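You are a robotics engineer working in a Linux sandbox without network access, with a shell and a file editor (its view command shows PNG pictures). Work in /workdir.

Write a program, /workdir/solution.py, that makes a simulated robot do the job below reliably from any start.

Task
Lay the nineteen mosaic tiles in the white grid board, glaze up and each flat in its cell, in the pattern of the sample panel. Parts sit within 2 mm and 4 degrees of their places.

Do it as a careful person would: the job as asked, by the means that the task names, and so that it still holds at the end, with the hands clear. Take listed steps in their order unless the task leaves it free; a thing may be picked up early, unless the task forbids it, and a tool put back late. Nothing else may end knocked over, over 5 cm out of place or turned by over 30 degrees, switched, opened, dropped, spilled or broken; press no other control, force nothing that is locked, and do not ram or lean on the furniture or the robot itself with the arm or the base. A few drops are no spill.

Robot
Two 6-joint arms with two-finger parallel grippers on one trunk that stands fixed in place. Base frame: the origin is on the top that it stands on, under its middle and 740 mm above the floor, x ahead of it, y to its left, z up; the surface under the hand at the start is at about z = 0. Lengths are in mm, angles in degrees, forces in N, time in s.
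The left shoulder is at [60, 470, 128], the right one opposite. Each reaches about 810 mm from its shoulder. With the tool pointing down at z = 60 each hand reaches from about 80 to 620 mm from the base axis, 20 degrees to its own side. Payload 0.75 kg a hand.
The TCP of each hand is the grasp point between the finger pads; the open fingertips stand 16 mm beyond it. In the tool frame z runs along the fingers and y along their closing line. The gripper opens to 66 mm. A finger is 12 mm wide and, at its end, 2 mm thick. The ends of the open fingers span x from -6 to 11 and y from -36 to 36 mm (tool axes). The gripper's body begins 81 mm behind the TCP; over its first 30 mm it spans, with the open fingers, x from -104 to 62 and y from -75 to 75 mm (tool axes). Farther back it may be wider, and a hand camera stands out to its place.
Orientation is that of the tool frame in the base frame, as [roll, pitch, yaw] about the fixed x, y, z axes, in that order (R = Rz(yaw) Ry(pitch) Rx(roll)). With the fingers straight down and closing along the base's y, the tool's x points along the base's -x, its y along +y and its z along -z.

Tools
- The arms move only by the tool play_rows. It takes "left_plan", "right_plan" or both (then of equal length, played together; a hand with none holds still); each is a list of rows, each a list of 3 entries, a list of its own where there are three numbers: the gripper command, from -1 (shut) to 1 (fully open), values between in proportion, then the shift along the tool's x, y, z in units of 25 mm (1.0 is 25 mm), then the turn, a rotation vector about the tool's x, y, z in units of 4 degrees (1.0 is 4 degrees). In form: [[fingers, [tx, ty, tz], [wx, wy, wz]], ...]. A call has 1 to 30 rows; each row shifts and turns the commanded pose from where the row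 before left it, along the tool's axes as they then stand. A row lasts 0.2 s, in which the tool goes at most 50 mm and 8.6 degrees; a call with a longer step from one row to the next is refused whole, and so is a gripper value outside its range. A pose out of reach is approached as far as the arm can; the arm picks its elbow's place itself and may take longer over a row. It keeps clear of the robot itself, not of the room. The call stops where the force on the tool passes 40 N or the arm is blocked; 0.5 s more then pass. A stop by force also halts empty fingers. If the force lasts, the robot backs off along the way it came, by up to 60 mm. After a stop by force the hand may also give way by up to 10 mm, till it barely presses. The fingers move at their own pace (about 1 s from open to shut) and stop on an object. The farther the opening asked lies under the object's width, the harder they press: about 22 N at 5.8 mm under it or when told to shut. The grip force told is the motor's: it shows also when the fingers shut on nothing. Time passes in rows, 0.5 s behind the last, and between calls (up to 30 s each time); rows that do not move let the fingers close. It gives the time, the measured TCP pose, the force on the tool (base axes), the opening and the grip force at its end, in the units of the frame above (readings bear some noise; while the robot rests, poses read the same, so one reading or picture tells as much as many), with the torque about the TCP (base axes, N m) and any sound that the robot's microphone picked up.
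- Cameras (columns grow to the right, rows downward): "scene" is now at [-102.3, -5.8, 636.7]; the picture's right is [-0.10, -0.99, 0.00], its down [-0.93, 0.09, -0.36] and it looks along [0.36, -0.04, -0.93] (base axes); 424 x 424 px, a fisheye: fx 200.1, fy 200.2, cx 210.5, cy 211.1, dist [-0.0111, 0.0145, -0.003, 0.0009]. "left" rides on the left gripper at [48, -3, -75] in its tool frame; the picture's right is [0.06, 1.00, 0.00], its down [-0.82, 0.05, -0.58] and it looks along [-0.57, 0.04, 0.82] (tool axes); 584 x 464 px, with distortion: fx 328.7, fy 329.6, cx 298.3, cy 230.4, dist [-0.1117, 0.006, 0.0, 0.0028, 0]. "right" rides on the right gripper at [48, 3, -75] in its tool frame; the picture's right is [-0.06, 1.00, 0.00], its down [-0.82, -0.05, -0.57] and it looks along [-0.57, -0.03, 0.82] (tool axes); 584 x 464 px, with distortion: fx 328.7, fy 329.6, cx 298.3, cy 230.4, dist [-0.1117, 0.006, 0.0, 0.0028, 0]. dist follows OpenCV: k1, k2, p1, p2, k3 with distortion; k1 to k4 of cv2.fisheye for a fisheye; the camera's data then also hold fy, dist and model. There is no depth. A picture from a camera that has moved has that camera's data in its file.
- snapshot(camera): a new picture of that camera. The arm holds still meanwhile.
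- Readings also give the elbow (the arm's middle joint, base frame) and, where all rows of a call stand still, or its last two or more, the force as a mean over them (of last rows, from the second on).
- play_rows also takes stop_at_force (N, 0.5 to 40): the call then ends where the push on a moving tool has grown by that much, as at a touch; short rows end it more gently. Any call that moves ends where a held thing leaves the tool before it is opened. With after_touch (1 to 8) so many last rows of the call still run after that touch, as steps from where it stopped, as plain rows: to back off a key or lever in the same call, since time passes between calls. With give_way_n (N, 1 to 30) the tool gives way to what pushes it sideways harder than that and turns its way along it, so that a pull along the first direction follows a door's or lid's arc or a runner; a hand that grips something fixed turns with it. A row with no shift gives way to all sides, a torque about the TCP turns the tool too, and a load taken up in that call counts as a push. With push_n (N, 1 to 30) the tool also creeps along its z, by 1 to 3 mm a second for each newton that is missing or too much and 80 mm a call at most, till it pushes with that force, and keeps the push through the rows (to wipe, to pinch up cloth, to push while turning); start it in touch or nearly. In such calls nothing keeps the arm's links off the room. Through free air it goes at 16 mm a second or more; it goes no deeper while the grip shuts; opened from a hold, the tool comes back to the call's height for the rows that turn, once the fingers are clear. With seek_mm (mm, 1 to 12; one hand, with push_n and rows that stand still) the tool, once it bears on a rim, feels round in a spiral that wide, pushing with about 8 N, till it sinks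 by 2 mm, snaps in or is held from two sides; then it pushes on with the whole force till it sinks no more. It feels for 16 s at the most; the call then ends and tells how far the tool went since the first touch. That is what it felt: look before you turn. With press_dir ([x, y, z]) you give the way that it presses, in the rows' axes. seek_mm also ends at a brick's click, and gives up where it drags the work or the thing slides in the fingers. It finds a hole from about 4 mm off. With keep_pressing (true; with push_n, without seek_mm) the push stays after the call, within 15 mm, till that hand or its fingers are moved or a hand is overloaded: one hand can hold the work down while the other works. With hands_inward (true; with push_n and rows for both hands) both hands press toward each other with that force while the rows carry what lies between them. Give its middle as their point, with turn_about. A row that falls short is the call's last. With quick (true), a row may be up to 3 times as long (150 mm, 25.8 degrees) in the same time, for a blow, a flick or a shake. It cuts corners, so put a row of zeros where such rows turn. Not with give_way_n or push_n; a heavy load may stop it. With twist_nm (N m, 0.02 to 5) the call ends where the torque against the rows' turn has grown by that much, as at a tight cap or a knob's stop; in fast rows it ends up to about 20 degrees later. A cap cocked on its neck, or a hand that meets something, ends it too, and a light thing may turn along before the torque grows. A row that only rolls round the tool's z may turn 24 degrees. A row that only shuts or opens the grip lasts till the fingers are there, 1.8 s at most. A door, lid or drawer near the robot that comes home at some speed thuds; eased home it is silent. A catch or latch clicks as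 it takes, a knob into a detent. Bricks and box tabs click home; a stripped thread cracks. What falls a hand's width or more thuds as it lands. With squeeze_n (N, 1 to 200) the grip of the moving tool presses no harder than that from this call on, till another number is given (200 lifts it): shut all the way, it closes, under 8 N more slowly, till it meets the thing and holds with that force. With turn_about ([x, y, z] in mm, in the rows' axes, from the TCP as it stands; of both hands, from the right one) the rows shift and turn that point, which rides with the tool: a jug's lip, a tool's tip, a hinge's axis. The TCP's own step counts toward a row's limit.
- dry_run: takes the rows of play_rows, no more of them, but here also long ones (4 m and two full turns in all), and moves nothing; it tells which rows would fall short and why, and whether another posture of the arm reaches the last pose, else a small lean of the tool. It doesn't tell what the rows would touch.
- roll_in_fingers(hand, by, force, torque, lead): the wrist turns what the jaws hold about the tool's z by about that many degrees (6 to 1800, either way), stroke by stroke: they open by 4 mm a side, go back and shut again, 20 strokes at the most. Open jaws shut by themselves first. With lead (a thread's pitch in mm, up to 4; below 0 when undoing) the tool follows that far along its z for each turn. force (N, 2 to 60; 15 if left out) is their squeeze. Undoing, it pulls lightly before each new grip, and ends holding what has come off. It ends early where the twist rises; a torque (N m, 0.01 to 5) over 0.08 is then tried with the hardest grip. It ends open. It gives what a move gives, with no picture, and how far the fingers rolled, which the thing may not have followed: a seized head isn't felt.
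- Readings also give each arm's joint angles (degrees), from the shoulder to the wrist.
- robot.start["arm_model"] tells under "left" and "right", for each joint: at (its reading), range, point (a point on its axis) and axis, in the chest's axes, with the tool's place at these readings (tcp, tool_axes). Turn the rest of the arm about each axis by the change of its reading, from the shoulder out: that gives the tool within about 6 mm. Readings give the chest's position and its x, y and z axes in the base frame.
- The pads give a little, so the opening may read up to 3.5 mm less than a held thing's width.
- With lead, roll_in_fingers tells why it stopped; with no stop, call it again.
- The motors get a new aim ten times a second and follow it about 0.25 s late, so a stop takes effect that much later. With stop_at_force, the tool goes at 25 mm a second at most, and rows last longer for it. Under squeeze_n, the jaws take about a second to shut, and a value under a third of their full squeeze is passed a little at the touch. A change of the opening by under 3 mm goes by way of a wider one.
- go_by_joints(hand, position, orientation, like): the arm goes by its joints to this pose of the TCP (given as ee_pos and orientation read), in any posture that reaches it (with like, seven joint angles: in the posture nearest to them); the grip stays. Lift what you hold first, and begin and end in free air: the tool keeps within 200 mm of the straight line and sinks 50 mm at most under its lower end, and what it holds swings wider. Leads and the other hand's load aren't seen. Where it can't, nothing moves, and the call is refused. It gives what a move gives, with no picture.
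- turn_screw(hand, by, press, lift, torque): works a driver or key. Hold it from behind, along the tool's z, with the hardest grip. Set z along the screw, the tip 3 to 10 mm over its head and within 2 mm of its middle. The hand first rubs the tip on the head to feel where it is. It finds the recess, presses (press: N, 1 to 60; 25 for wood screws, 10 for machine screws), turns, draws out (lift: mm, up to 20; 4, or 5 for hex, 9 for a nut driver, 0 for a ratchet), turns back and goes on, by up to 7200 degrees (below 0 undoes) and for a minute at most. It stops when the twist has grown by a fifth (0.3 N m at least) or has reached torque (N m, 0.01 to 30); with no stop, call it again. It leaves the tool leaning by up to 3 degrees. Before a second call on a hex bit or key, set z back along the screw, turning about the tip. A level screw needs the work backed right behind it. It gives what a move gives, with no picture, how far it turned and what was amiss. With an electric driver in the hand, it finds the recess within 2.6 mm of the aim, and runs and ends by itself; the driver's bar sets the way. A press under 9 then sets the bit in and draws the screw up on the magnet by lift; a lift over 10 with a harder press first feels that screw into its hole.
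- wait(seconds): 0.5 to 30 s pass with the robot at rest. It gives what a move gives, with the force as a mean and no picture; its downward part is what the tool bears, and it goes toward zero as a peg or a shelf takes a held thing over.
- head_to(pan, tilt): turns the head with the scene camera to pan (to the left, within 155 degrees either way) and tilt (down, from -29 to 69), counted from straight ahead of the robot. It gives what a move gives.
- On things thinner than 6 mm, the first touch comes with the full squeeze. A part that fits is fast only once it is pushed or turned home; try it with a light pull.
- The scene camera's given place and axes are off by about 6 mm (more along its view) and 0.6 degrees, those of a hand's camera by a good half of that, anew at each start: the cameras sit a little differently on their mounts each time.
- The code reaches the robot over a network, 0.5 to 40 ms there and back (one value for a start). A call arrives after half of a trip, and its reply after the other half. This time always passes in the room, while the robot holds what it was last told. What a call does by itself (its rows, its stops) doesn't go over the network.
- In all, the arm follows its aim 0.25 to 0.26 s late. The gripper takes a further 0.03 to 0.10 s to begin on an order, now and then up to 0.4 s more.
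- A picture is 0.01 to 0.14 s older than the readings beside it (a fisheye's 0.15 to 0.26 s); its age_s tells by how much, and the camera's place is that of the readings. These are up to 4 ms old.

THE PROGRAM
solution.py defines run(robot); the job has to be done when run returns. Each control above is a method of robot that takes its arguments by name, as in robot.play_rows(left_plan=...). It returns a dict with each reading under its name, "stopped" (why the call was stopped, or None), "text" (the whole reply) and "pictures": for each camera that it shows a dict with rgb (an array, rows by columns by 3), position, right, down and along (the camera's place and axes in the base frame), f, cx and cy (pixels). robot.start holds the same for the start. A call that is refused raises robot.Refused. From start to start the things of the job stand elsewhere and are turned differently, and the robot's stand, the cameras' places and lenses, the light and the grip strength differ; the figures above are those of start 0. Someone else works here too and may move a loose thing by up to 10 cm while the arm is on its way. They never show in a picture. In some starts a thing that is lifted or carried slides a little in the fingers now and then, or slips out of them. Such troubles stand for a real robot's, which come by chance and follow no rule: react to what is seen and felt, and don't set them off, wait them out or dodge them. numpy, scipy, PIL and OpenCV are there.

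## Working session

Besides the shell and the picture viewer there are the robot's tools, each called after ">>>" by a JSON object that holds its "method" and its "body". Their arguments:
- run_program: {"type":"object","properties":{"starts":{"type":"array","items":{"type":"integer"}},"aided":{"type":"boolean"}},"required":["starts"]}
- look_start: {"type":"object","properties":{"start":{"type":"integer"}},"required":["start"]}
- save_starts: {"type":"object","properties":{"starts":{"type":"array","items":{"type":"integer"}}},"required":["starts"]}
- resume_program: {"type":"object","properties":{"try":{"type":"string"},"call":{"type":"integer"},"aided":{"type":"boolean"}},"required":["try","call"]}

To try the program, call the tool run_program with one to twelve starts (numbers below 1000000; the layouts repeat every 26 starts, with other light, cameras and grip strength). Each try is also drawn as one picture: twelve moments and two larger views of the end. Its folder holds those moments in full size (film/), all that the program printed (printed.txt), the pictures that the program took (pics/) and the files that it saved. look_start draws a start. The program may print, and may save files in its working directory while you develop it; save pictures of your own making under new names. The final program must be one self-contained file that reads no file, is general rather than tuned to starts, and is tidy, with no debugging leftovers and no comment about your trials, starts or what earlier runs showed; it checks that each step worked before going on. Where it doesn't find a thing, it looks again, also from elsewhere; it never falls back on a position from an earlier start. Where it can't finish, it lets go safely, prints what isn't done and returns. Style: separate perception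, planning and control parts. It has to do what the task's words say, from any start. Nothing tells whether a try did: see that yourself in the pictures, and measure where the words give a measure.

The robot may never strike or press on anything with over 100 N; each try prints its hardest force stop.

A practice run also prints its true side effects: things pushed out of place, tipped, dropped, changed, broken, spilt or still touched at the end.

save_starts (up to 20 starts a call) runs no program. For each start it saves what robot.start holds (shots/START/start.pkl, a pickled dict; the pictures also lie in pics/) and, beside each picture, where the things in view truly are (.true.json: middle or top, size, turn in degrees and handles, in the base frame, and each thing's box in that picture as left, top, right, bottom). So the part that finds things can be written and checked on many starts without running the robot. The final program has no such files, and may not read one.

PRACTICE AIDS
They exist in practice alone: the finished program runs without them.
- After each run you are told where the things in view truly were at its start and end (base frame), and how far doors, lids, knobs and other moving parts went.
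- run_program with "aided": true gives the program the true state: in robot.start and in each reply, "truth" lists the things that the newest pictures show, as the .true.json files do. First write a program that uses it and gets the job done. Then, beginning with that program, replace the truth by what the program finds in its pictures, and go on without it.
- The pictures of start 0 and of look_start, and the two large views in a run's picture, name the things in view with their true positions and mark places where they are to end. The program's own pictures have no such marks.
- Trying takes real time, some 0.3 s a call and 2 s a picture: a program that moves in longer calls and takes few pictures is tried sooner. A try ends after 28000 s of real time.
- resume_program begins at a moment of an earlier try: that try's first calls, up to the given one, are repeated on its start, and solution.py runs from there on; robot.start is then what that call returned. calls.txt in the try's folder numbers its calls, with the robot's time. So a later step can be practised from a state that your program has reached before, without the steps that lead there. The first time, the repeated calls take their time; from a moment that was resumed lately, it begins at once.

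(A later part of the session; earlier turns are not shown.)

```bash
cd /workdir && cat src/b3_search.py
```

```text
# ======================================================================
# Perception: finding the board, the sample panel and the loose tiles
# ======================================================================

PANEL = shift(z=146) @ turn(2, -90 * DEG) @ turn(0, 65 * DEG)   # the pattern's middle over the table
PANEL_BOX = np.array([[-158, -175, -200], [158, 190, 6]])
TILE_LEVEL = 18.0                                               # rough height of a loose tile's top
LEANING = 9 * DEG
STEEPEST = 37 * DEG                                             # at which a tile can lean on a batt
STANDING = 48 * DEG
BATT_HEIGHT = 15.0
# How a tile can come to rest at a cell, relative to its seat: in it, with one side on a rib, or askew on all ribs.
RESTS = [np.eye(4),
         *(motion(np.r_[reach * way + 2.6 * UP, 5.6 * DEG * np.cross(way, UP)])
           for reach in (1.7, 3.7) for way in np.r_[FLATS, unit(hexagon(1))]),
         *(shift(z=5) @ turn(2, yaw * DEG) for yaw in (-16, -8, 8, 16))]


@dataclass(eq=False)
class Tile:
    frame: np.ndarray
    colour: str
    distance: float                                             # from the camera that saw it
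    clutter: np.ndarray = field(default_factory=lambda: np.zeros((0, 3)))   # points, in its frame, of what is beside it
    setbacks: list = field(default_factory=list)                # tool poses of the grips that failed
    in_cell: bool = False                                       # seen from two sides to lie in or on a cell
    doubtful: bool = False                                      # it may be something that only looks like a tile

    @property
    def place(self):
        return self.frame[:3, 3]

    @property
    def stands(self):
        return tilt_of(self.frame) > STANDING

    def update(self, sighting, better=True):
        """Takes a better sighting's pose. White doesn't replace a colour, since it may be glare."""
        if better:
            self.frame, self.distance, self.clutter = sighting.frame, sighting.distance, sighting.clutter
        if sighting.colour != "white":
            self.colour = sighting.colour

    def covers(self, board, cell):
        return np.linalg.norm((self.frame - board @ seat(cell))[:2, 3]) < 54

    def neighbours(self, frames):
        return [frame for frame in frames if frame is not self.frame and np.linalg.norm(frame[:2, 3] - self.place[:2]) < 80]


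def contrast(view):
    """Near 1 where a line or a border runs through the picture, near 0 on plain surfaces."""
    logs = np.log(view.rgb + 20)
    variance = cv2.GaussianBlur(logs ** 2, (0, 0), 0.9) - cv2.GaussianBlur(logs, (0, 0), 0.9) ** 2
    return np.tanh(np.sqrt(np.maximum(variance, 0).mean(2)) / 0.1)


def lattice_pattern():
    """Points on the joints of the nineteen hexagons, and points inside them."""
    joints = np.array([cell + flat * PITCH / 2 + np.cross(UP, flat) * along
                       for cell in CELLS for flat in FLATS for along in (-8, 8)])
    return np.unique(joints.round(1) + 0.0, axis=0), np.concatenate([CELLS + 8 * flat for flat in FLATS[::2]])


def best_place(view, lines, plain, corners, yaws, step=3.0):
    """The place and yaw on the table at which a pattern of lines and plain spots shows best."""
    points = np.r_[lines, plain]
    weights = np.r_[np.full(len(lines), 1 / len(lines)), np.full(len(plain), -1 / len(plain))]
    heights = np.round(points[:, 2] / 2) * 2
    margin = int(np.linalg.norm(points[:, :2], axis=1).max() / step) + 2
    rows, columns = ((np.subtract(corners[1], corners[0])) / step).astype(int)
    grid = np.dstack(np.mgrid[-margin:rows + margin, -margin:columns + margin]) * step + corners[0]
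    image = contrast(view)
    plans = {z: view.sample(view.project(np.dstack([grid, np.full(grid.shape[:2], z)])), image) for z in set(heights)}
    best = -np.inf, None
    for yaw in yaws:
        cells = np.round(apply(turn(2, yaw), points)[:, :2] / step).astype(int) + margin
        score = sum(np.float32(w) * plans[z][i:i + rows, j:j + columns] for w, z, (i, j) in zip(weights, heights, cells))
        if score.max() > best[0]:
            i, j = np.unravel_index(score.argmax(), score.shape)
            best = float(score.max()), shift(*grid[i + margin, j + margin]) @ turn(2, yaw)
    return best


def find_board(view, yaws):
    """The board's rough pose in the scene camera's picture, or None."""
    joints, inside = lattice_pattern()
    signs = np.array(list(itertools.product((-1, 1), (-1, 1), (0,))))
    margins = np.concatenate([signs * spot for spot in ((105, 115, 0), (132, 120, 0), (132, 85, 0))])
    lines, plain = np.r_[joints, rim_edges().inner[::2]], np.r_[inside, margins]
    score, frame = best_place(view, lines + (BOARD_FLOOR + 2) * UP, plain + BOARD_FLOOR * UP,
                              ((130, -320), (600, 320)), yaws)
    return frame @ shift(z=BOARD_FLOOR) if score > 0.2 else None


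def has_moved(board, before, limit):
    change = difference(board, before)
    return np.hypot(*change[:2]) > limit or abs(change[5]) > 4 * DEG


def find_panel(view):
    """The pose of the sample panel's pattern in the scene camera's picture, or None."""
    joints, inside = lattice_pattern()
    score, frame = best_place(view, apply(PANEL, joints), apply(PANEL, inside),
                              ((380, -380), (760, 380)), np.arange(-24, 25, 2) * DEG)
    return frame @ PANEL if score > 0.2 else None


def table_reach(view, outward, nearest, across):
    """How far the table reaches along an axis: to the line at which the colour changes most."""
    distances = np.arange(nearest, 900, 2.5)
    lines = distances[:, None, None] * outward + np.linspace(*across, 60)[:, None] * np.abs(outward)[[1, 0, 2]]
    logs = np.log(view.sample(view.project(lines)) + 20)
    return distances[4 + np.linalg.norm(np.median(logs[8:] - logs[:-8], 1), axis=1).argmax()]


def find_table(view):
    """The table's far, left and right edges, as the two corners of a rectangle."""
    x, y, _ = np.eye(3)
    return np.array([[-np.inf, -table_reach(view, -y, 500, (0, 650))],
                     [table_reach(view, x, 620, (-500, 550)), table_reach(view, y, 500, (0, 650))]])


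def face_colour(view, frame, radius=13):
    pixels = view.project(np.r_[hexagon(radius), hexagon(radius / 2), [np.zeros(3)]], frame)
    seen = view.sees(pixels)
    return np.median(view.sample(pixels)[seen if seen.any() else ~seen], 0)


def is_clay(red, green, blue):
    return (red > 1.4 * green) & (green - blue < 0.44 * (red - green)) & (red < 130)


def glaze_of(colour):
    """Names a glaze by its hue. Strong glare can make any of them look white."""
    red, green, blue = colour
    if is_clay(red, green, blue):
        return CLAY
    if red > 1.55 * green:
        return "orange"
    if blue > 1.035 * max(red, green):
        return "blue"
    return "green" if green > 1.08 * red else "white"


def read_pattern(view, panel):
    """The glaze of each cell of the sample panel."""
    colours = np.array([face_colour(view, panel @ pose(cell)) for cell in CELLS])
    white = colours[colours.min(1).argmax()]
    return ["white" if min(colour) > 0.66 else glaze_of(colour) for colour in colours / white]


def plain_patches(view):
    """Outlines, in pixels, of even and convex patches of about a tile's size."""
    logs = np.log(cv2.GaussianBlur(view.rgb, (0, 0), 1.0) + 20)
    grey = logs.mean(2, keepdims=True)
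    channels = np.dstack([grey, 1.5 * (logs - grey)])
    slope = np.sqrt(np.sum(cv2.Sobel(channels, -1, 1, 0) ** 2 + cv2.Sobel(channels, -1, 0, 1) ** 2, 2)) / 8
    for limit in (0.05, 0.032, 0.02, 0.013, 0.009):
        even = cv2.morphologyEx(((slope < limit) & (view.hidden == 0)).astype(np.uint8), cv2.MORPH_OPEN, np.ones((5, 5)))
        contours, tree = cv2.findContours(even, cv2.RETR_CCOMP, cv2.CHAIN_APPROX_SIMPLE)
        for contour, links in zip(contours, tree[0] if contours else ()):
            area, hull = cv2.contourArea(contour), cv2.convexHull(contour)
            if links[3] < 0 and area > 150 and area > 0.8 * cv2.contourArea(hull):
                outline = hull[:, 0].astype(float)
                outline += 3 * unit(outline - outline.mean(0))
                if 800 < cv2.contourArea(view.onto_level(outline, TILE_LEVEL)[:, :2].astype(np.float32)) < 4200:
                    yield outline


def tile_guesses(view, outline):
    """Poses of a tile with this outline: lying flat, and the two ways of leaning."""
    ground = cv2.convexHull(view.onto_level(outline, TILE_LEVEL)[:, :2].astype(np.float32))[:, 0]
    moments = cv2.moments(ground)
    middle = np.array([moments["m10"], moments["m01"]]) / moments["m00"]
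    spreads, axes = np.linalg.eigh(np.array([[moments["mu20"], moments["mu11"]], [moments["mu11"], moments["mu02"]]]))
    stretch = axes * np.sqrt(spreads / moments["m00"]) @ axes.T / (0.527 * TILE_RADIUS)
    angles = np.arange(72) * 5 * DEG
    extent = ((ground - middle) @ np.linalg.inv(stretch) @ [np.cos(angles), np.sin(angles)]).max(0)
    flat = pose((*middle, TILE_LEVEL)) @ turn(2, np.angle(-extent @ np.exp(6j * angles)) / 6)
    corners = hexagon(TILE_RADIUS)
    shown = np.c_[(corners @ flat[:3, :3].T)[:, :2] @ stretch + middle, np.full(6, TILE_LEVEL)]
    shown = apply(inverse(view.camera), shown)
    _, turns, _, _ = cv2.solvePnPGeneric(corners, shown[:, :2] / shown[:, 2:], np.eye(3), None, flags=cv2.SOLVEPNP_IPPE)
    leaning = [pose(flat[:3, 3], view.camera[:3, :3] @ cv2.Rodrigues(t)[0]) for t in turns]
    return flat, [frame for frame in leaning if frame[2, 2] > np.cos(50 * DEG)]


def levelled(frame):
    return pose(frame[:3, 3]) @ turn(2, yaw_of(frame))


def best_tile_fit(view, guesses, colour, spread):
    """Fits a loose tile, which lies flat unless leaning explains its outline clearly better."""
    scale = view.focal[0] / np.linalg.norm(guesses[0][:3, 3] - view.camera[:3, 3])
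    reaches = np.geomspace(max(1.5 * spread * scale, 5), 3, 5)
    flat = fit_tile(view, levelled(guesses[0]), colour, [8, 8, 8, 1.2 * DEG, 1.2 * DEG, 0.3], reaches)
    free = max((fit_tile(view, guess, colour, [8, 8, 8, 0.25, 0.25, 0.3], reaches) for guess in guesses),
               key=lambda fit: fit.score)
    if tilt_of(free.frame) > STEEPEST and is_tile(flat):
        return flat
    if tilt_of(free.frame) < LEANING:
        flat = max(flat, fit_tile(view, levelled(free.frame), colour, [8, 8, 8, 1.2 * DEG, 1.2 * DEG, 0.3], (4, 3, 3)),
                   key=lambda fit: fit.score)
        return flat if free.score < flat.score + 0.12 else free
    return flat if free.score < flat.score + 0.04 else free


def is_tile(fit):
    sides = [fit.support[fit.edges.label == side] for side in range(6)]
    clear = sum(len(side) >= 3 and side.mean() > 0.45 for side in sides)
    return fit.score > 0.62 and clear >= 5 and tilt_of(fit.frame) < STANDING and -8 < fit.frame[2, 3] < 55


def clutter_beside(view, frame):
    """Points, in the frame of a tile on the table, of a batt or the board beside it; they are paler than the table."""
    if tilt_of(frame) > LEANING or frame[2, 3] > TILE_LEVEL + 1:
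        return np.zeros((0, 3))
    grid = np.dstack([*np.mgrid[-22:23, -22:23] * 2.5, np.full((45, 45), BATT_HEIGHT - TILE_THICKNESS)])
    covered, pixels = view.hidden.copy(), view.project(grid, frame)
    view.hide(TILE_BODY, frame, 2, covered)
    seen = view.sees(pixels, covered)
    red, light, _ = np.moveaxis(np.log(view.sample(pixels) + 10), 2, 0)
    hue = light - red
    pale = seen & (light > np.percentile(light[seen], 55) + 0.14) & (hue > np.percentile(hue[seen], 50) + 0.05)
    pale &= hue > np.percentile(hue[seen & (light >= np.percentile(light[seen], 97))], 50) - 0.05
    _, patches = cv2.connectedComponents(pale.astype(np.uint8))
    points = grid[pale & (np.bincount(patches.ravel())[patches] > 30) & (np.linalg.norm(grid, axis=2) < 47)]
    return np.concatenate([points - depth * UP for depth in (0, 5, 10)])


def describe(view, frame):
    distance = np.linalg.norm(frame[:3, 3] - view.camera[:3, 3])
    return Tile(frame, glaze_of(face_colour(view, frame)), distance, clutter_beside(view, frame))


def lying_tiles(view, wanted):
    found = []
    for outline in plain_patches(view):
        flat, leaning = tile_guesses(view, outline)
        place = flat[:3, 3]
        near = [fit for fit in found if np.linalg.norm(fit.frame[:2, 3] - place[:2]) < 22]
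        if np.linalg.norm(place - view.camera[:3, 3]) > 520 or any(fit.score > 0.85 for fit in near):
            continue
        colour = glaze_of(face_colour(view, flat))
        if not wanted(flat, colour):
            continue
        fit = best_tile_fit(view, [flat] + leaning, colour, 3)
        if is_tile(fit) and wanted(fit.frame, colour) and all(fit.score > other.score for other in near):
            found = [other for other in found if other not in near] + [fit]
    return [describe(view, fit.frame) for fit in found]


def dark_patches(view):
    """Middles, in pixels, of patches as dark, as brown and about as long as the sides of a standing tile."""
    dark = (is_clay(*np.moveaxis(view.smooth, 2, 0)) & (view.hidden == 0)).astype(np.uint8)
    dark = cv2.morphologyEx(dark, cv2.MORPH_OPEN, cv2.getStructuringElement(cv2.MORPH_ELLIPSE, (5, 5)))
    for contour in cv2.findContours(dark, cv2.RETR_EXTERNAL, cv2.CHAIN_APPROX_NONE)[0]:
        ground = view.onto_level(contour[:, 0], 45)
        _, radius = cv2.minEnclosingCircle(ground[:, :2].astype(np.float32))
        if 17 < radius < 50 and np.linalg.norm(ground[0] - view.camera[:3, 3]) < 430:
            yield contour[:, 0].mean(0)


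def fit_standing(view, middle):
    """The pose of a tile that stands on its edge, with its brown parts around a pixel; or None."""
    def model(frame):
        edges = clay_edges(apply(inverse(frame), view.camera[:3, 3]))
        return edges[view.sees(view.project(edges.inner, frame))]

    level, fits = TILE_RADIUS + BATT_HEIGHT / 2, []
    sight = view.camera[:3, 3] - view.onto_level([middle], level)[0]
    reaches = np.geomspace(max(7 * view.focal[0] / np.linalg.norm(sight), 5), 3, 5)
    for yaw in np.arange(0, 360, 18) * DEG:
        upright = turn(2, yaw) @ turn(1, 90 * DEG)
        offset = apply(upright, clay_edges(apply(upright.T, sight)).inner.mean(0))
        frame = pose(view.onto_level([middle], level + offset[2])[0] - offset) @ upright
        fits.append(fit_model(view, model, frame, [10, 8, 8, 0.2, 0.1, 0.02], reaches))
    fit = max(fits, key=lambda fit: fit.score * (np.sum(fit.edges.label) == 8))
    ends = fit.support @ fit.edges.label / 8
    trace('standing', fit, ends)
    return fit.frame if fit.score > 0.8 and ends > 0.52 and 15 < fit.frame[2, 3] < 58 else None


def find_tiles(view, wanted):
    """The tiles in a hand camera's picture, as far as wanted(pose, colour) asks for them.
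    The glaze of a standing one isn't named, and which side it is on shows only from aside."""
    def apart(tile, place):
        return np.linalg.norm(tile.place[:2] - place[:2]) > 36

    tiles = lying_tiles(view, wanted)
    for middle in dark_patches(view):
        place = view.onto_level([middle], TILE_LEVEL)[0]
        if wanted(pose(place), CLAY) and all(apart(tile, place) or tilt_of(tile.frame) > LEANING for tile in tiles):
            frame = fit_standing(view, middle)
            if frame is not None:
                standing = Tile(frame, CLAY, np.linalg.norm(frame[:3, 3] - view.camera[:3, 3]))
                tiles = [tile for tile in tiles if apart(tile, standing.place)] + [standing]
    return tiles


def refit_tile(view, frame, colour, spread):
    """Fits a loose tile near a known pose; None if it isn't there."""
    fit = best_tile_fit(view, [frame], colour, spread)
    return fit.frame if is_tile(fit) and np.linalg.norm(fit.frame[:3, 3] - frame[:3, 3]) < 3 * spread + 3 else None


def fit_held(view, tool, held, colour, fresh):
    """Pose of the tile in the fingers, or None. The fingers square it up but let it slide and swing;
    once seen, it is taken to have moved only as far as the picture clearly shows."""
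    pivot = turn(2, np.arctan2(-held[1, 0], held[1, 1]))

    def attempt(start, spread, reaches):
        frame = tool @ held @ pivot @ start @ inverse(pivot)
        return fit_tile(view, frame, colour, np.multiply(spread, [1, 1, 1, DEG, DEG, DEG]), reaches, RISE, pivot)

    fit = kept = attempt(np.eye(4), [0.5, 0.15, 0.7, 0.3, 1.0, 0.3] if fresh else [0.03] * 6, (8, 5, 3, 3) if fresh else (3,))
    slid = [shift(z=z) for z in (0, -3, -6, 3)], [0.1, 0.05, 3, 0.1, 0.3, 0.1], (6, 4, 3)
    swung = ([pose(slide) @ turn(1, swing) for slide in ((0, 0, 0), (-6, 0, 0), (6, 0, 0), (0, 0, -4))
              for swing in (0, -0.25, 0.25, -0.5, 0.5)], [3, 3, 3, 6, 6, 2.3], (14, 8, 5, 3, 3))
    for starts, spread, reaches in (slid, swung):
        if fit.score < (0.75 if fresh else 0.41):
            rival = max((attempt(start, spread, reaches) for start in starts), key=lambda fit: fit.score)
            fit = rival if rival.score > fit.score + (0.14 if fresh else 0.25) else fit
    trace('held fit', round(kept.score, 2), round(fit.score, 2), len(fit.edges))
    if fit.score < (0.58 if fresh else 0.33) or len(fit.edges) < 24:
        return None
    return held if fit is kept and not fresh else inverse(tool) @ fit.frame


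def locate_board(view, guess, laid, radius, doubtful=(), sure=False):
    """The board's exact pose, searched for within a radius of a guess; or None. Unless the guess
    is sure, the picture must not fit better with the board moved by a whole cell."""
    def attempt(start, rough):
        scale = view.focal[0] / (view.camera[2, 3] - BOARD_FLOOR) / 1.3
        spread = [rough] * 3 + [rough * 0.003 + 0.01] * 3
        reaches = np.geomspace(max(rough * scale, 4), 3, 5 if rough > 3 else 2)
        return fit_board(view, start, laid, spread, reaches, doubtful, pivot)

    def merit(fit):
        return (fit.support.sum() + 3) / (len(fit.edges) + 10)

    pivot = pose(apply(inverse(guess), view.onto_level([view.centre], BOARD_FLOOR)[0]) * [1, 1, 0])
    fit = attempt(guess, 5)
    if fit.score < 0.8 or radius > 15:
        starts = [cell * 0.26 for cell in CELLS if np.linalg.norm(cell) * 0.26 <= max(radius, 15)]
        fit = max([fit] + [attempt(guess @ pose(start), 11) for start in starts], key=merit)
    for _ in range(3):
        rival = max((attempt(fit.frame @ pose(PITCH * flat), 1) for flat in FLATS), key=merit)
        if sure or merit(rival) < merit(fit) + 0.02:
            break
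        fit = rival
    fit = attempt(fit.frame, 2)
    offset = np.linalg.norm((fit.frame @ pivot)[:3, 3] - (guess @ pivot)[:3, 3])
    trace('board fit', round(fit.score, 2), len(fit.edges), 'rival', round(merit(rival) - merit(fit), 2), 'offset', round(offset, 1))
    return fit if fit.score > 0.62 and len(fit.edges) > (40 if offset > 4 else 22) and offset < radius + 10 else None


def cell_taken_for(view, board, laid, frame, colour):
    """The cell, empty or with its tile laid, that looks like a loose tile in this pose; or None."""
    eye, corners = apply(inverse(board), view.camera[:3, 3]), apply(inverse(board) @ frame, hexagon(TILE_RADIUS))
    for cell, middle in enumerate(CELLS):
        level = TILE_THICKNESS if cell in laid else 4.0
        hits = eye + (corners - eye) * (eye[2] - level) / (eye[2] - corners[:, 2:])
        if cdist(hits, middle + hexagon(TILE_RADIUS, level)).min(1).mean() < 8.5 and colour in ("white", laid.get(cell)):
            return cell
    return None


def parallax(eye, place):
    """How far a point at a place seems to shift over the ground for each mm that it is raised."""
    return (place - eye)[:2] / (eye - place)[2]


def glaze_in(sights, cell):
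    """The glaze that the pictures show in a cell; white only if they all do."""
    glazes = [glaze_of(face_colour(view, board @ seat(cell))) for view, board in sights]
    return next((glaze for glaze in glazes if glaze != "white"), "white")


def shows_far_ribs(view, board, cell):
    """Whether the dark ribs on a cell's far side show, which a tile in it would hide."""
    slope = parallax(apply(inverse(board), view.camera[:3, 3]), seat(cell)[:3, 3])
    far = FLATS[np.argsort(FLATS[:, :2] @ slope)[-2:]]
    ribs = [CELLS[cell] + flat * (PITCH / 2 - 1.2) + 1.5 * UP + np.cross(UP, flat) * along
            for flat in far for along in np.linspace(-9, 9, 5)]
    pixels = view.project(ribs, board)
    dark = view.sample(pixels).mean(1) < 0.7 * face_colour(view, board @ seat(cell)).mean()
    return dark[view.sees(pixels)].sum() >= view.sees(pixels).sum() / 2


def seating(sights, cell, colour, doubt=0.0):
    """The pose of a tile relative to its seat, from pictures with the board's pose in each; None if
    no tile is near it. To count as seated it must fit so better, by the doubt, than resting on a rib."""
    def rated(rest):
        places = [board @ seat(cell) @ rest for _, board in sights]
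        fits = [fit_tile(view, place, colour, [1, 1, 0.1, 0.004, 0.004, 0.05], (4, 3), FALL)
                for (view, _), place in zip(sights, places)]
        slips = np.array([difference(inverse(place) @ fit.frame, np.eye(4)) for place, fit in zip(places, fits)])
        merit = np.mean([fit.score * (len(fit.edges) > 28) for fit in fits]) - 0.02 * np.sum(slips[:, :2] ** 2)
        return merit + doubt * (not is_seated(rest)), rest @ motion(slips.mean(0))

    if glaze_in(sights, cell) == "white" and all(shows_far_ribs(view, board, cell) for view, board in sights):
        return None
    merit, offset = max(map(rated, RESTS), key=lambda rating: rating[0])
    trace('merit', round(merit, 2), round(rated(RESTS[0])[0], 2))
    return offset if merit > 0.58 else None


def is_seated(offset):
    return offset is not None and offset[2, 3] < 1


def calibrate(sightings, board):
    """Each arm's joint errors, and the board's pose, from sightings of the board. A sighting is
    (side, kinematics, joints as read, pose of the tool in the board's frame)."""
    joint_spread = np.array([1.5, 0.8, 0.8, 3.0, 1.2, 3.0, 1.0, 1.0, 1.0]) * DEG
    spread = np.r_[joint_spread, joint_spread, 10, 10, 1.2 * DEG]
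    noise = np.array([0.6] * 3 + [0.2 * DEG] * 3)

    def unpack(scaled):
        values = scaled * spread
        return dict(zip(SIDES, values[:18].reshape(2, 9))), board @ shift(*values[18:20]) @ turn(2, values[20])

    def residuals(scaled):
        errors, frame = unpack(scaled)
        return np.r_[np.ravel([difference(frame @ tool, kin.forward(q + kin.error(q, errors[side]))) / noise
                               for side, kin, q, tool in sightings]), scaled]

    result = least_squares(residuals, np.zeros(len(spread)), loss="soft_l1", f_scale=2.0, xtol=1e-4, ftol=1e-4)
    return (*unpack(result.x), np.abs(result.fun[:-len(spread)]).max())
```

```bash
cd /workdir && cat src/b1_camera.py src/b2_models.py
```

```text
# ======================================================================
# Perception: pictures and the fitting of edge models to them
# ======================================================================

class View:
    """A picture with its lens and the pose of its camera; cast is the camera's tint on white things."""

    def __init__(self, picture, cast=1.0):
        self.rgb = np.ascontiguousarray(np.divide(picture["rgb"], cast), dtype=np.float32)
        self.smooth = cv2.GaussianBlur(self.rgb, (0, 0), 0.7)
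        self.height, self.width = self.rgb.shape[:2]
        self.focal = np.array([picture["f"], picture.get("fy", picture["f"])])
        self.centre = np.array([picture["cx"], picture["cy"]])
        self.fisheye = picture.get("model") == "fisheye"
        self.distortion = np.array(picture.get("dist", np.zeros(5)), float)
        u, _, v = np.linalg.svd(np.column_stack([picture[k] for k in ("right", "down", "along")]))
        self.camera = pose(picture["position"], u @ v)
        self.hidden = np.zeros((self.height, self.width), np.uint8)

    def pixels(self, points):
        """Pixels of points that are given in the camera's own frame."""
        x, y, z = points[..., 0], points[..., 1], points[..., 2]
        if self.fisheye:
            radius = np.hypot(x, y) + 1e-9
            angle = np.arctan2(radius, z)
            scale = angle * np.polyval(np.r_[self.distortion[::-1], 1], angle ** 2) / radius
            return np.stack([x * scale, y * scale], -1) * self.focal + self.centre
        k1, k2, p1, p2, k3 = self.distortion
        x, y = x / np.maximum(z, 1.0), y / np.maximum(z, 1.0)
        r2 = np.minimum(x * x + y * y, 2.5)
        scale = 1 + r2 * (k1 + r2 * (k2 + r2 * k3))
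        bent = np.stack([x * scale + 2 * p1 * x * y + p2 * (r2 + 2 * x * x),
                         y * scale + p1 * (r2 + 2 * y * y) + 2 * p2 * x * y], -1)
        return bent * self.focal + self.centre

    def project(self, points, frame=np.eye(4)):
        return self.pixels(apply(inverse(self.camera) @ frame, points))

    def rays(self, pixels):
        """Directions, in the base frame, in which pixels look."""
        matrix = np.array([[self.focal[0], 0, self.centre[0]], [0, self.focal[1], self.centre[1]], [0, 0, 1]])
        undistort = cv2.fisheye.undistortPoints if self.fisheye else cv2.undistortPoints
        flat = undistort(np.array(pixels, float).reshape(-1, 1, 2), matrix, self.distortion)[:, 0]
        return unit(np.c_[flat, np.ones(len(flat))]) @ self.camera[:3, :3].T

    def onto_level(self, pixels, z):
        rays, eye = self.rays(pixels), self.camera[:3, 3]
        return eye + rays * ((z - eye[2]) / np.minimum(rays[:, 2], -0.05))[:, None]

    def sample(self, pixels, image=None, border=cv2.BORDER_REPLICATE):
        image = self.smooth if image is None else image
        grid = np.clip(pixels, -9999, 9999).astype(np.float32)
        grid = grid.reshape(-1, grid.shape[-2], 2)
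        values = cv2.remap(image, grid[..., 0], grid[..., 1], cv2.INTER_LINEAR, borderMode=border)
        return values.reshape(pixels.shape[:-1] + image.shape[2:])

    def sees(self, pixels, hidden=None):
        hidden = self.hidden if hidden is None else hidden
        column, row = np.round(np.clip(pixels, -9999, 9999)).astype(int).reshape(-1, 2).T
        inside = (column > 2) & (row > 2) & (column < self.width - 3) & (row < self.height - 3)
        free = hidden[np.clip(row, 0, self.height - 1), np.clip(column, 0, self.width - 1)] == 0
        return (inside & free).reshape(pixels.shape[:-1])

    def hide(self, outline, frame, margin, mask=None):
        """Marks the picture of a convex body as hidden."""
        mask = self.hidden if mask is None else mask
        points = apply(inverse(self.camera) @ frame, outline)
        if points[:, 2].min() > 5:
            hull = cv2.convexHull(np.round(np.clip(self.pixels(points), -4000, 4000)).astype(np.int32))
            cv2.fillConvexPoly(mask, hull, 1)
            if margin:
                cv2.polylines(mask, [hull], True, 1, 2 * margin)


STEP, FALL, BAND, RISE = range(4)
GREY = (1 / 3, 1 / 3, 1 / 3)


@dataclass
class Edges:
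    """Points on the edges of a model. Going outward the picture changes in any way (STEP), loses
    a tint (FALL), turns brighter (RISE), or lacks the tint from the inner to the outer point (BAND)."""
    inner: np.ndarray
    outer: np.ndarray
    along: np.ndarray
    outward: np.ndarray
    kind: np.ndarray
    tint: np.ndarray
    label: np.ndarray
    slack: np.ndarray

    @classmethod
    def of(cls, inner, along, outward, kind, outer=None, tint=GREY, label=0, slack=0.0):
        count = len(inner)
        rows = [np.broadcast_to(a, (count, 3)) for a in (inner, inner if outer is None else outer, along, outward)]
        return cls(*rows, np.broadcast_to(kind, count), np.broadcast_to(tint, (count, 3)),
                   np.broadcast_to(label, count), np.broadcast_to(slack, count))

    @classmethod
    def join(cls, parts):
        return cls(*(np.concatenate(column) for column in zip(*(vars(p).values() for p in parts))))

    def __getitem__(self, index):
        return Edges(*(column[index] for column in vars(self).values()))

    def __len__(self):
        return len(self.inner)

    def moved(self, frame):
        rotation = frame[:3, :3].T
        return Edges(apply(frame, self.inner), apply(frame, self.outer), self.along @ rotation,
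                     self.outward @ rotation, self.kind, self.tint, self.label, self.slack)


@dataclass(eq=False)
class Fit:
    frame: np.ndarray
    edges: Edges
    support: np.ndarray
    covariance: np.ndarray

    @property
    def score(self):
        return float(self.support.mean()) if len(self.support) else 0.0


def edge_response(view, frame, edges, reach):
    """For each edge point: its pixel, its outward normal, and how well the picture shows that
    kind of edge at each offset along the normal."""
    at = view.project(edges.inner, frame)
    tangent = unit(view.project(edges.inner + edges.along, frame) - at)
    normal = tangent[:, ::-1] * [1, -1]
    normal *= np.sign(np.sum(normal * (view.project(edges.inner + edges.outward, frame) - at), 1))[:, None]
    band = np.clip(np.sum(normal * (view.project(edges.outer, frame) - at), 1), 0, 30)
    offsets = np.arange(-reach, reach + 0.01, 0.5)

    def slope(start):
        across = at[:, None] + normal[:, None] * (start[:, None] + np.arange(-reach - 1, reach + 1.01, 0.5))[..., None]
        colours = np.mean([view.sample(across + k * tangent[:, None]) for k in (-2, 0, 2)], 0)
        return colours[:, 4:] - colours[:, :-4], (colours[:, 4:] + colours[:, :-4]) / 2

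    spread = np.where(edges.kind == BAND, np.maximum(2.6 - band, 0) / 2, 0)
    change, level = slope(-spread)
    fall = -np.sum(change * edges.tint[:, None], 2) / (level.mean(2) + 30)
    chroma = change - level * (change.sum(2) / (level.sum(2) + 1))[..., None]
    step = np.sqrt(np.mean(change ** 2 + 3 * chroma ** 2, 2)) / (level.mean(2) + 30)
    change, level = slope(band + spread)
    rise = change.mean(2) / (level.mean(2) + 30)
    fall, rise = np.maximum(fall, 0), np.maximum(rise, 0)
    kind = edges.kind[:, None]
    dark_band = 0.7 * np.sqrt(fall * rise) + 0.25 * fall + 0.05 * rise
    strength = np.select([kind == STEP, kind == FALL, kind == BAND], [step, fall, dark_band], rise)
    return at, normal, offsets, strength


def best_offsets(offsets, strength, width):
    """The most likely peak of each response, and how distinct it is (0 to 1)."""
    peak = np.zeros_like(strength, bool)
    peak[:, 1:-1] = (strength[:, 1:-1] >= strength[:, :-2]) & (strength[:, 1:-1] > strength[:, 2:])
    liked = peak * np.sqrt(strength) * np.exp(-0.5 * (offsets / width) ** 2)
    rows, k = np.arange(len(strength)), np.clip(liked.argmax(1), 1, len(offsets) - 2)
    before, top, after = (strength[rows, k + d] for d in (-1, 0, 1))
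    fine = np.clip(0.5 * (before - after) / np.minimum(before - 2 * top + after, -1e-9), -0.5, 0.5)
    return offsets[k] + 0.5 * fine, peak[rows, k] * top ** 2 / (top ** 2 + 0.04 ** 2)


def fit_model(view, model, frame, spread, reaches, prior=None, pivot=np.eye(4)):
    """Moves a model so that its edges lie on the picture's. model(frame) gives the visible edges;
    spread holds the standard deviations of the prior pose, about the pivot in the model's frame."""
    prior = frame if prior is None else prior
    stiffness = np.diag(1 / np.square(spread))
    covariance = np.linalg.inv(stiffness)
    for reach in reaches:
        edges = model(frame)
        if len(edges) < 4:
            return Fit(frame, edges, np.zeros(len(edges)), covariance)
        at, normal, offsets, strength = edge_response(view, frame, edges, reach)
        offset, clarity = best_offsets(offsets, strength, 0.7 * reach)
        wanted = np.sum(at * normal, 1) + offset
        local = apply(inverse(pivot), edges.inner)
        frame = frame @ pivot
        slopes = np.column_stack([np.sum((view.project(local, frame @ motion(e * h)) - at) * normal, 1) / h
                                  for e, h in zip(np.eye(6), [0.01] * 3 + [1e-4] * 3)])
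        noise = np.hypot(1.0, edges.slack * np.linalg.norm(slopes[:, :3], axis=1))
        for scale in np.geomspace(max(reach / 2, 1.0), max(reach / 8, 0.8), 4):
            residual = wanted - np.sum(view.project(local, frame) * normal, 1)
            weight = clarity / (1 + (residual / (scale * noise)) ** 2) ** 1.5 / noise ** 2
            pull = inverse(frame) @ prior @ pivot
            covariance = np.linalg.inv(slopes.T @ (slopes * weight[:, None]) + stiffness)
            frame = frame @ motion(covariance @ (slopes.T @ (weight * residual)
                                                 + stiffness @ np.r_[pull[:3, 3], rotation_vector(pull)]))
        residual = wanted - np.sum(view.project(local, frame) * normal, 1)
        frame = frame @ inverse(pivot)
    return Fit(frame, edges, clarity * np.exp(-0.5 * (residual / (1.2 * noise)) ** 2), covariance)


# ======================================================================
# Perception: the shapes of the fingers, a tile and the grid board
# ======================================================================

FINGERTIP = np.array([4.4, 0.0, 16.0])      # middle of the fingers' ends, in the tool's frame
FINGERTIP_WIDTH = 10.0
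FINGER_BACK = np.array([0.225, 0.38, -1.0])  # the edges of a finger, from its end toward the hand
FINGER_PALM = np.array([-0.335, 0.085, -1.0])

TILE_RADIUS = 25.5                           # middle to flat side
TILE_THICKNESS = 10.5                        # a tile's frame lies in the middle of its glazed top
GLAZE_DEPTH = 2.3
GLAZE_ROUNDING = 2.2
GLAZES = {"white": GREY, "green": (0.12, 0.62, 0.26), "blue": (0.06, 0.33, 0.61), "orange": (0.6, 0.35, 0.05)}
CLAY = "clay"                                # the colour of a tile that shows its dark brown back

PITCH = 55.2                                 # the board's frame lies on the floor of its middle cell
BOARD_HALF = np.array([150.0, 140.0])
BOARD_FLOOR = 16.0
RIB = np.array([[-1.7, 0.0], [-0.5, 3.6], [0.5, 3.6], [1.7, 0.0]])

FLATS = np.array([[np.cos(a), np.sin(a), 0] for a in np.arange(6) * 60 * DEG])
UP = np.array([0.0, 0.0, 1.0])
CELLS = np.array([a * FLATS[0] + b * FLATS[1] for a in range(-2, 3) for b in range(-2, 3) if abs(a + b) <= 2]) * PITCH
NEIGHBOURS = [[next((j for j, other in enumerate(CELLS) if np.linalg.norm(cell + PITCH * flat - other) < 1), None)
               for flat in FLATS] for cell in CELLS]


def hexagon(radius, z=0.0):
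    return (FLATS + np.roll(FLATS, 1, 0)) * radius * 2 / 3 + z * UP


TILE_BODY = np.r_[hexagon(TILE_RADIUS), hexagon(TILE_RADIUS, -TILE_THICKNESS)]


def seat(cell):
    """Pose, in the board's frame, of a tile that lies in a cell."""
    return pose(CELLS[cell] + TILE_THICKNESS * UP)


def finger_corners(width, sign):
    half = FINGERTIP_WIDTH / 2
    return FINGERTIP + [half, sign * width / 2, 0], FINGERTIP + [-half, sign * width / 2, 0]


def finger_edges(width):
    parts, steps = [], (np.arange(8)[:, None] + 0.7) / 8.4
    for sign in (-1, 1):
        mirror = np.array([1, sign, 1])
        front, rear = finger_corners(width, sign)
        for start, run, outward in ((front + [0, 0.2 * sign, 0], 20 * FINGER_BACK, (1, 1, 0)),
                                    (front - [1, 0, 0], rear - front + [2, 0, 0], (0, -1, 0)),
                                    (rear, 25 * FINGER_PALM, (-1, -1, 0))):
            parts.append(Edges.of(start + steps * run * mirror, unit(run * mirror), mirror * outward, RISE))
    return Edges.join(parts)


def finger_outline(width, sign):
    mirror = np.array([1, sign, 1])
    front, rear = finger_corners(width, sign)
    back = np.array([0, 20, 40, 60, 80])[:, None]
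    return np.r_[front + back * FINGER_BACK * mirror, rear + back * FINGER_PALM * mirror,
                 [rear + [-20, sign * 45, -75]]]


def tile_edges(eye, colour, near_kind, count=7, slack=0.0):
    """The outline of a tile as seen from a point in its frame. A brown side that faces the eye shows
    as a BAND on the table, by its foot (RISE) in the air, and by its top (FALL) in the board."""
    near_kind = RISE if colour == CLAY else near_kind
    side = np.repeat(np.arange(6), count)
    normal = FLATS[side]
    along = np.cross(UP, normal)
    rim = np.tile(np.linspace(-11, 11, count), 6)[:, None] * along + normal * TILE_RADIUS
    beyond = normal @ eye - TILE_RADIUS
    slant = np.arctan2(np.maximum(-beyond, 0), eye[2] + GLAZE_DEPTH)[:, None]
    top = rim - normal * GLAZE_ROUNDING * (1 - np.cos(slant)) + UP * (GLAZE_ROUNDING * np.sin(slant) - GLAZE_DEPTH)
    foot = rim - UP * TILE_THICKNESS
    inner = np.where(beyond[:, None] > 0, foot, top) if near_kind == RISE else top
    far_kind, tint = STEP, GLAZES.get(colour, GREY)
    if near_kind == FALL and colour != "white":
        far_kind, tint = FALL, 1.4 * unit(np.subtract(tint, GREY))
    return Edges.of(inner, along, normal, np.where(beyond > 0.06 * eye[2], near_kind, far_kind), foot, tint, side, slack)


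def clay_edges(eye):
    """The border of a tile's brown sides and back, as seen from any point in its frame."""
    side, steps = np.repeat(np.arange(6), 4), np.tile(np.linspace(-1, 1, 4), 6)[:, None]
    normal, corner, facing = FLATS[side], hexagon(TILE_RADIUS)[side], FLATS @ eye > TILE_RADIUS
    along = np.cross(UP, normal)
    rim = normal * TILE_RADIUS + 10 * steps * along
    return Edges.join([
        Edges.of(rim - GLAZE_DEPTH * UP, along, UP, RISE)[facing[side]],
        Edges.of(rim - TILE_THICKNESS * UP, along, normal - UP, RISE)[facing[side] != (eye[2] < -TILE_THICKNESS)],
        Edges.of(corner + (2 * steps - 6.4) * UP, UP, corner, RISE, label=1)[facing[side] != facing[side - 1]]])


def rib_edges(eye, taken):
    """The ribs that have no tile beside them, as dark bands seen from a point in the board's frame."""
    ribs = np.array([(i, k) for i in range(len(CELLS)) for k, j in enumerate(NEIGHBOURS[i])
                     if (j is None or j > i) and i not in taken and j not in taken], int).reshape(-1, 2)
    cell, side = np.repeat(ribs, 4, 0).T
    normal = FLATS[side]
    along = np.cross(UP, normal)
    middle = CELLS[cell] + normal * PITCH / 2 + along * np.tile([-9, -3, 3, 9], len(ribs))[:, None]
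    bearing = (RIB[:, 0] - np.sum((eye - middle) * normal, 1)[:, None]) / (eye[2] - RIB[:, 1])
    first, last = RIB[bearing.argmin(1)], RIB[bearing.argmax(1)]
    return Edges.of(middle + normal * first[:, :1] + UP * first[:, 1:], along, normal, BAND,
                    middle + normal * last[:, :1] + UP * last[:, 1:], label=-1)


def rim_edges():
    parts = []
    for axis, sign in itertools.product((0, 1), (-1, 1)):
        outward, along = sign * np.eye(3)[axis], np.eye(3)[1 - axis]
        points = outward * (BOARD_HALF[axis] - 0.4) + np.linspace(-130, 130, 18)[:, None] * along
        parts.append(Edges.of(points, along, outward, STEP, label=-2, slack=0.8))
    return Edges.join(parts)


def board_edges(view, frame, laid, doubtful=()):
    """The visible edges of the board with its tiles (laid maps cells to colours)."""
    eye = apply(inverse(frame), view.camera[:3, 3])
    covered = view.hidden.copy()
    for cell in [*laid, *doubtful]:
        view.hide(TILE_BODY, frame @ seat(cell), 3, covered)
    low = Edges.join([rib_edges(eye, {*laid, *doubtful}), rim_edges()])
    parts = [low[view.sees(view.project(low.inner, frame), covered) & view.sees(view.project(low.outer, frame), covered)]]
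    for cell, colour in laid.items():
        rim = tile_edges(eye - seat(cell)[:3, 3], colour, FALL, 4, 0.35).moved(seat(cell))
        rim.label = np.full(len(rim), cell)
        parts.append(rim[view.sees(view.project(rim.inner, frame))])
    edges = Edges.join(parts)
    return edges[apply(inverse(view.camera) @ frame, edges.inner)[:, 2] > 30]


def fit_board(view, frame, laid, spread, reaches, doubtful=(), pivot=np.eye(4), prior=None):
    return fit_model(view, lambda f: board_edges(view, f, laid, doubtful), frame, spread, reaches, prior, pivot)


def fit_tile(view, frame, colour, spread, reaches, near_kind=BAND, pivot=np.eye(4)):
    def model(f):
        edges = tile_edges(apply(inverse(f), view.camera[:3, 3]), colour, near_kind)
        return edges[view.sees(view.project(edges.inner, f))]
    return fit_model(view, model, frame, spread, reaches, pivot=pivot)


def fit_fingers(view, tool, width, spread=5.0):
    """Where the tool truly is in a hand camera's picture; the cameras sit loosely on their mounts."""
    edges = finger_edges(width)
    starts = [tool @ shift(0, y, z) for y, z in ((0, 0), (-4, 0), (4, 0), (0, -6), (0, 6))]
    fits = [fit_model(view, lambda f: edges, start, [spread] * 3 + [0.002] * 3, (20, 10, 5, 3), tool) for start in starts]
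    return max(fits, key=lambda fit: fit.score)


def hide_fingers(view, tool, width, margin=5):
    for sign in (-1, 1):
        view.hide(finger_outline(width, sign), tool, margin)
```

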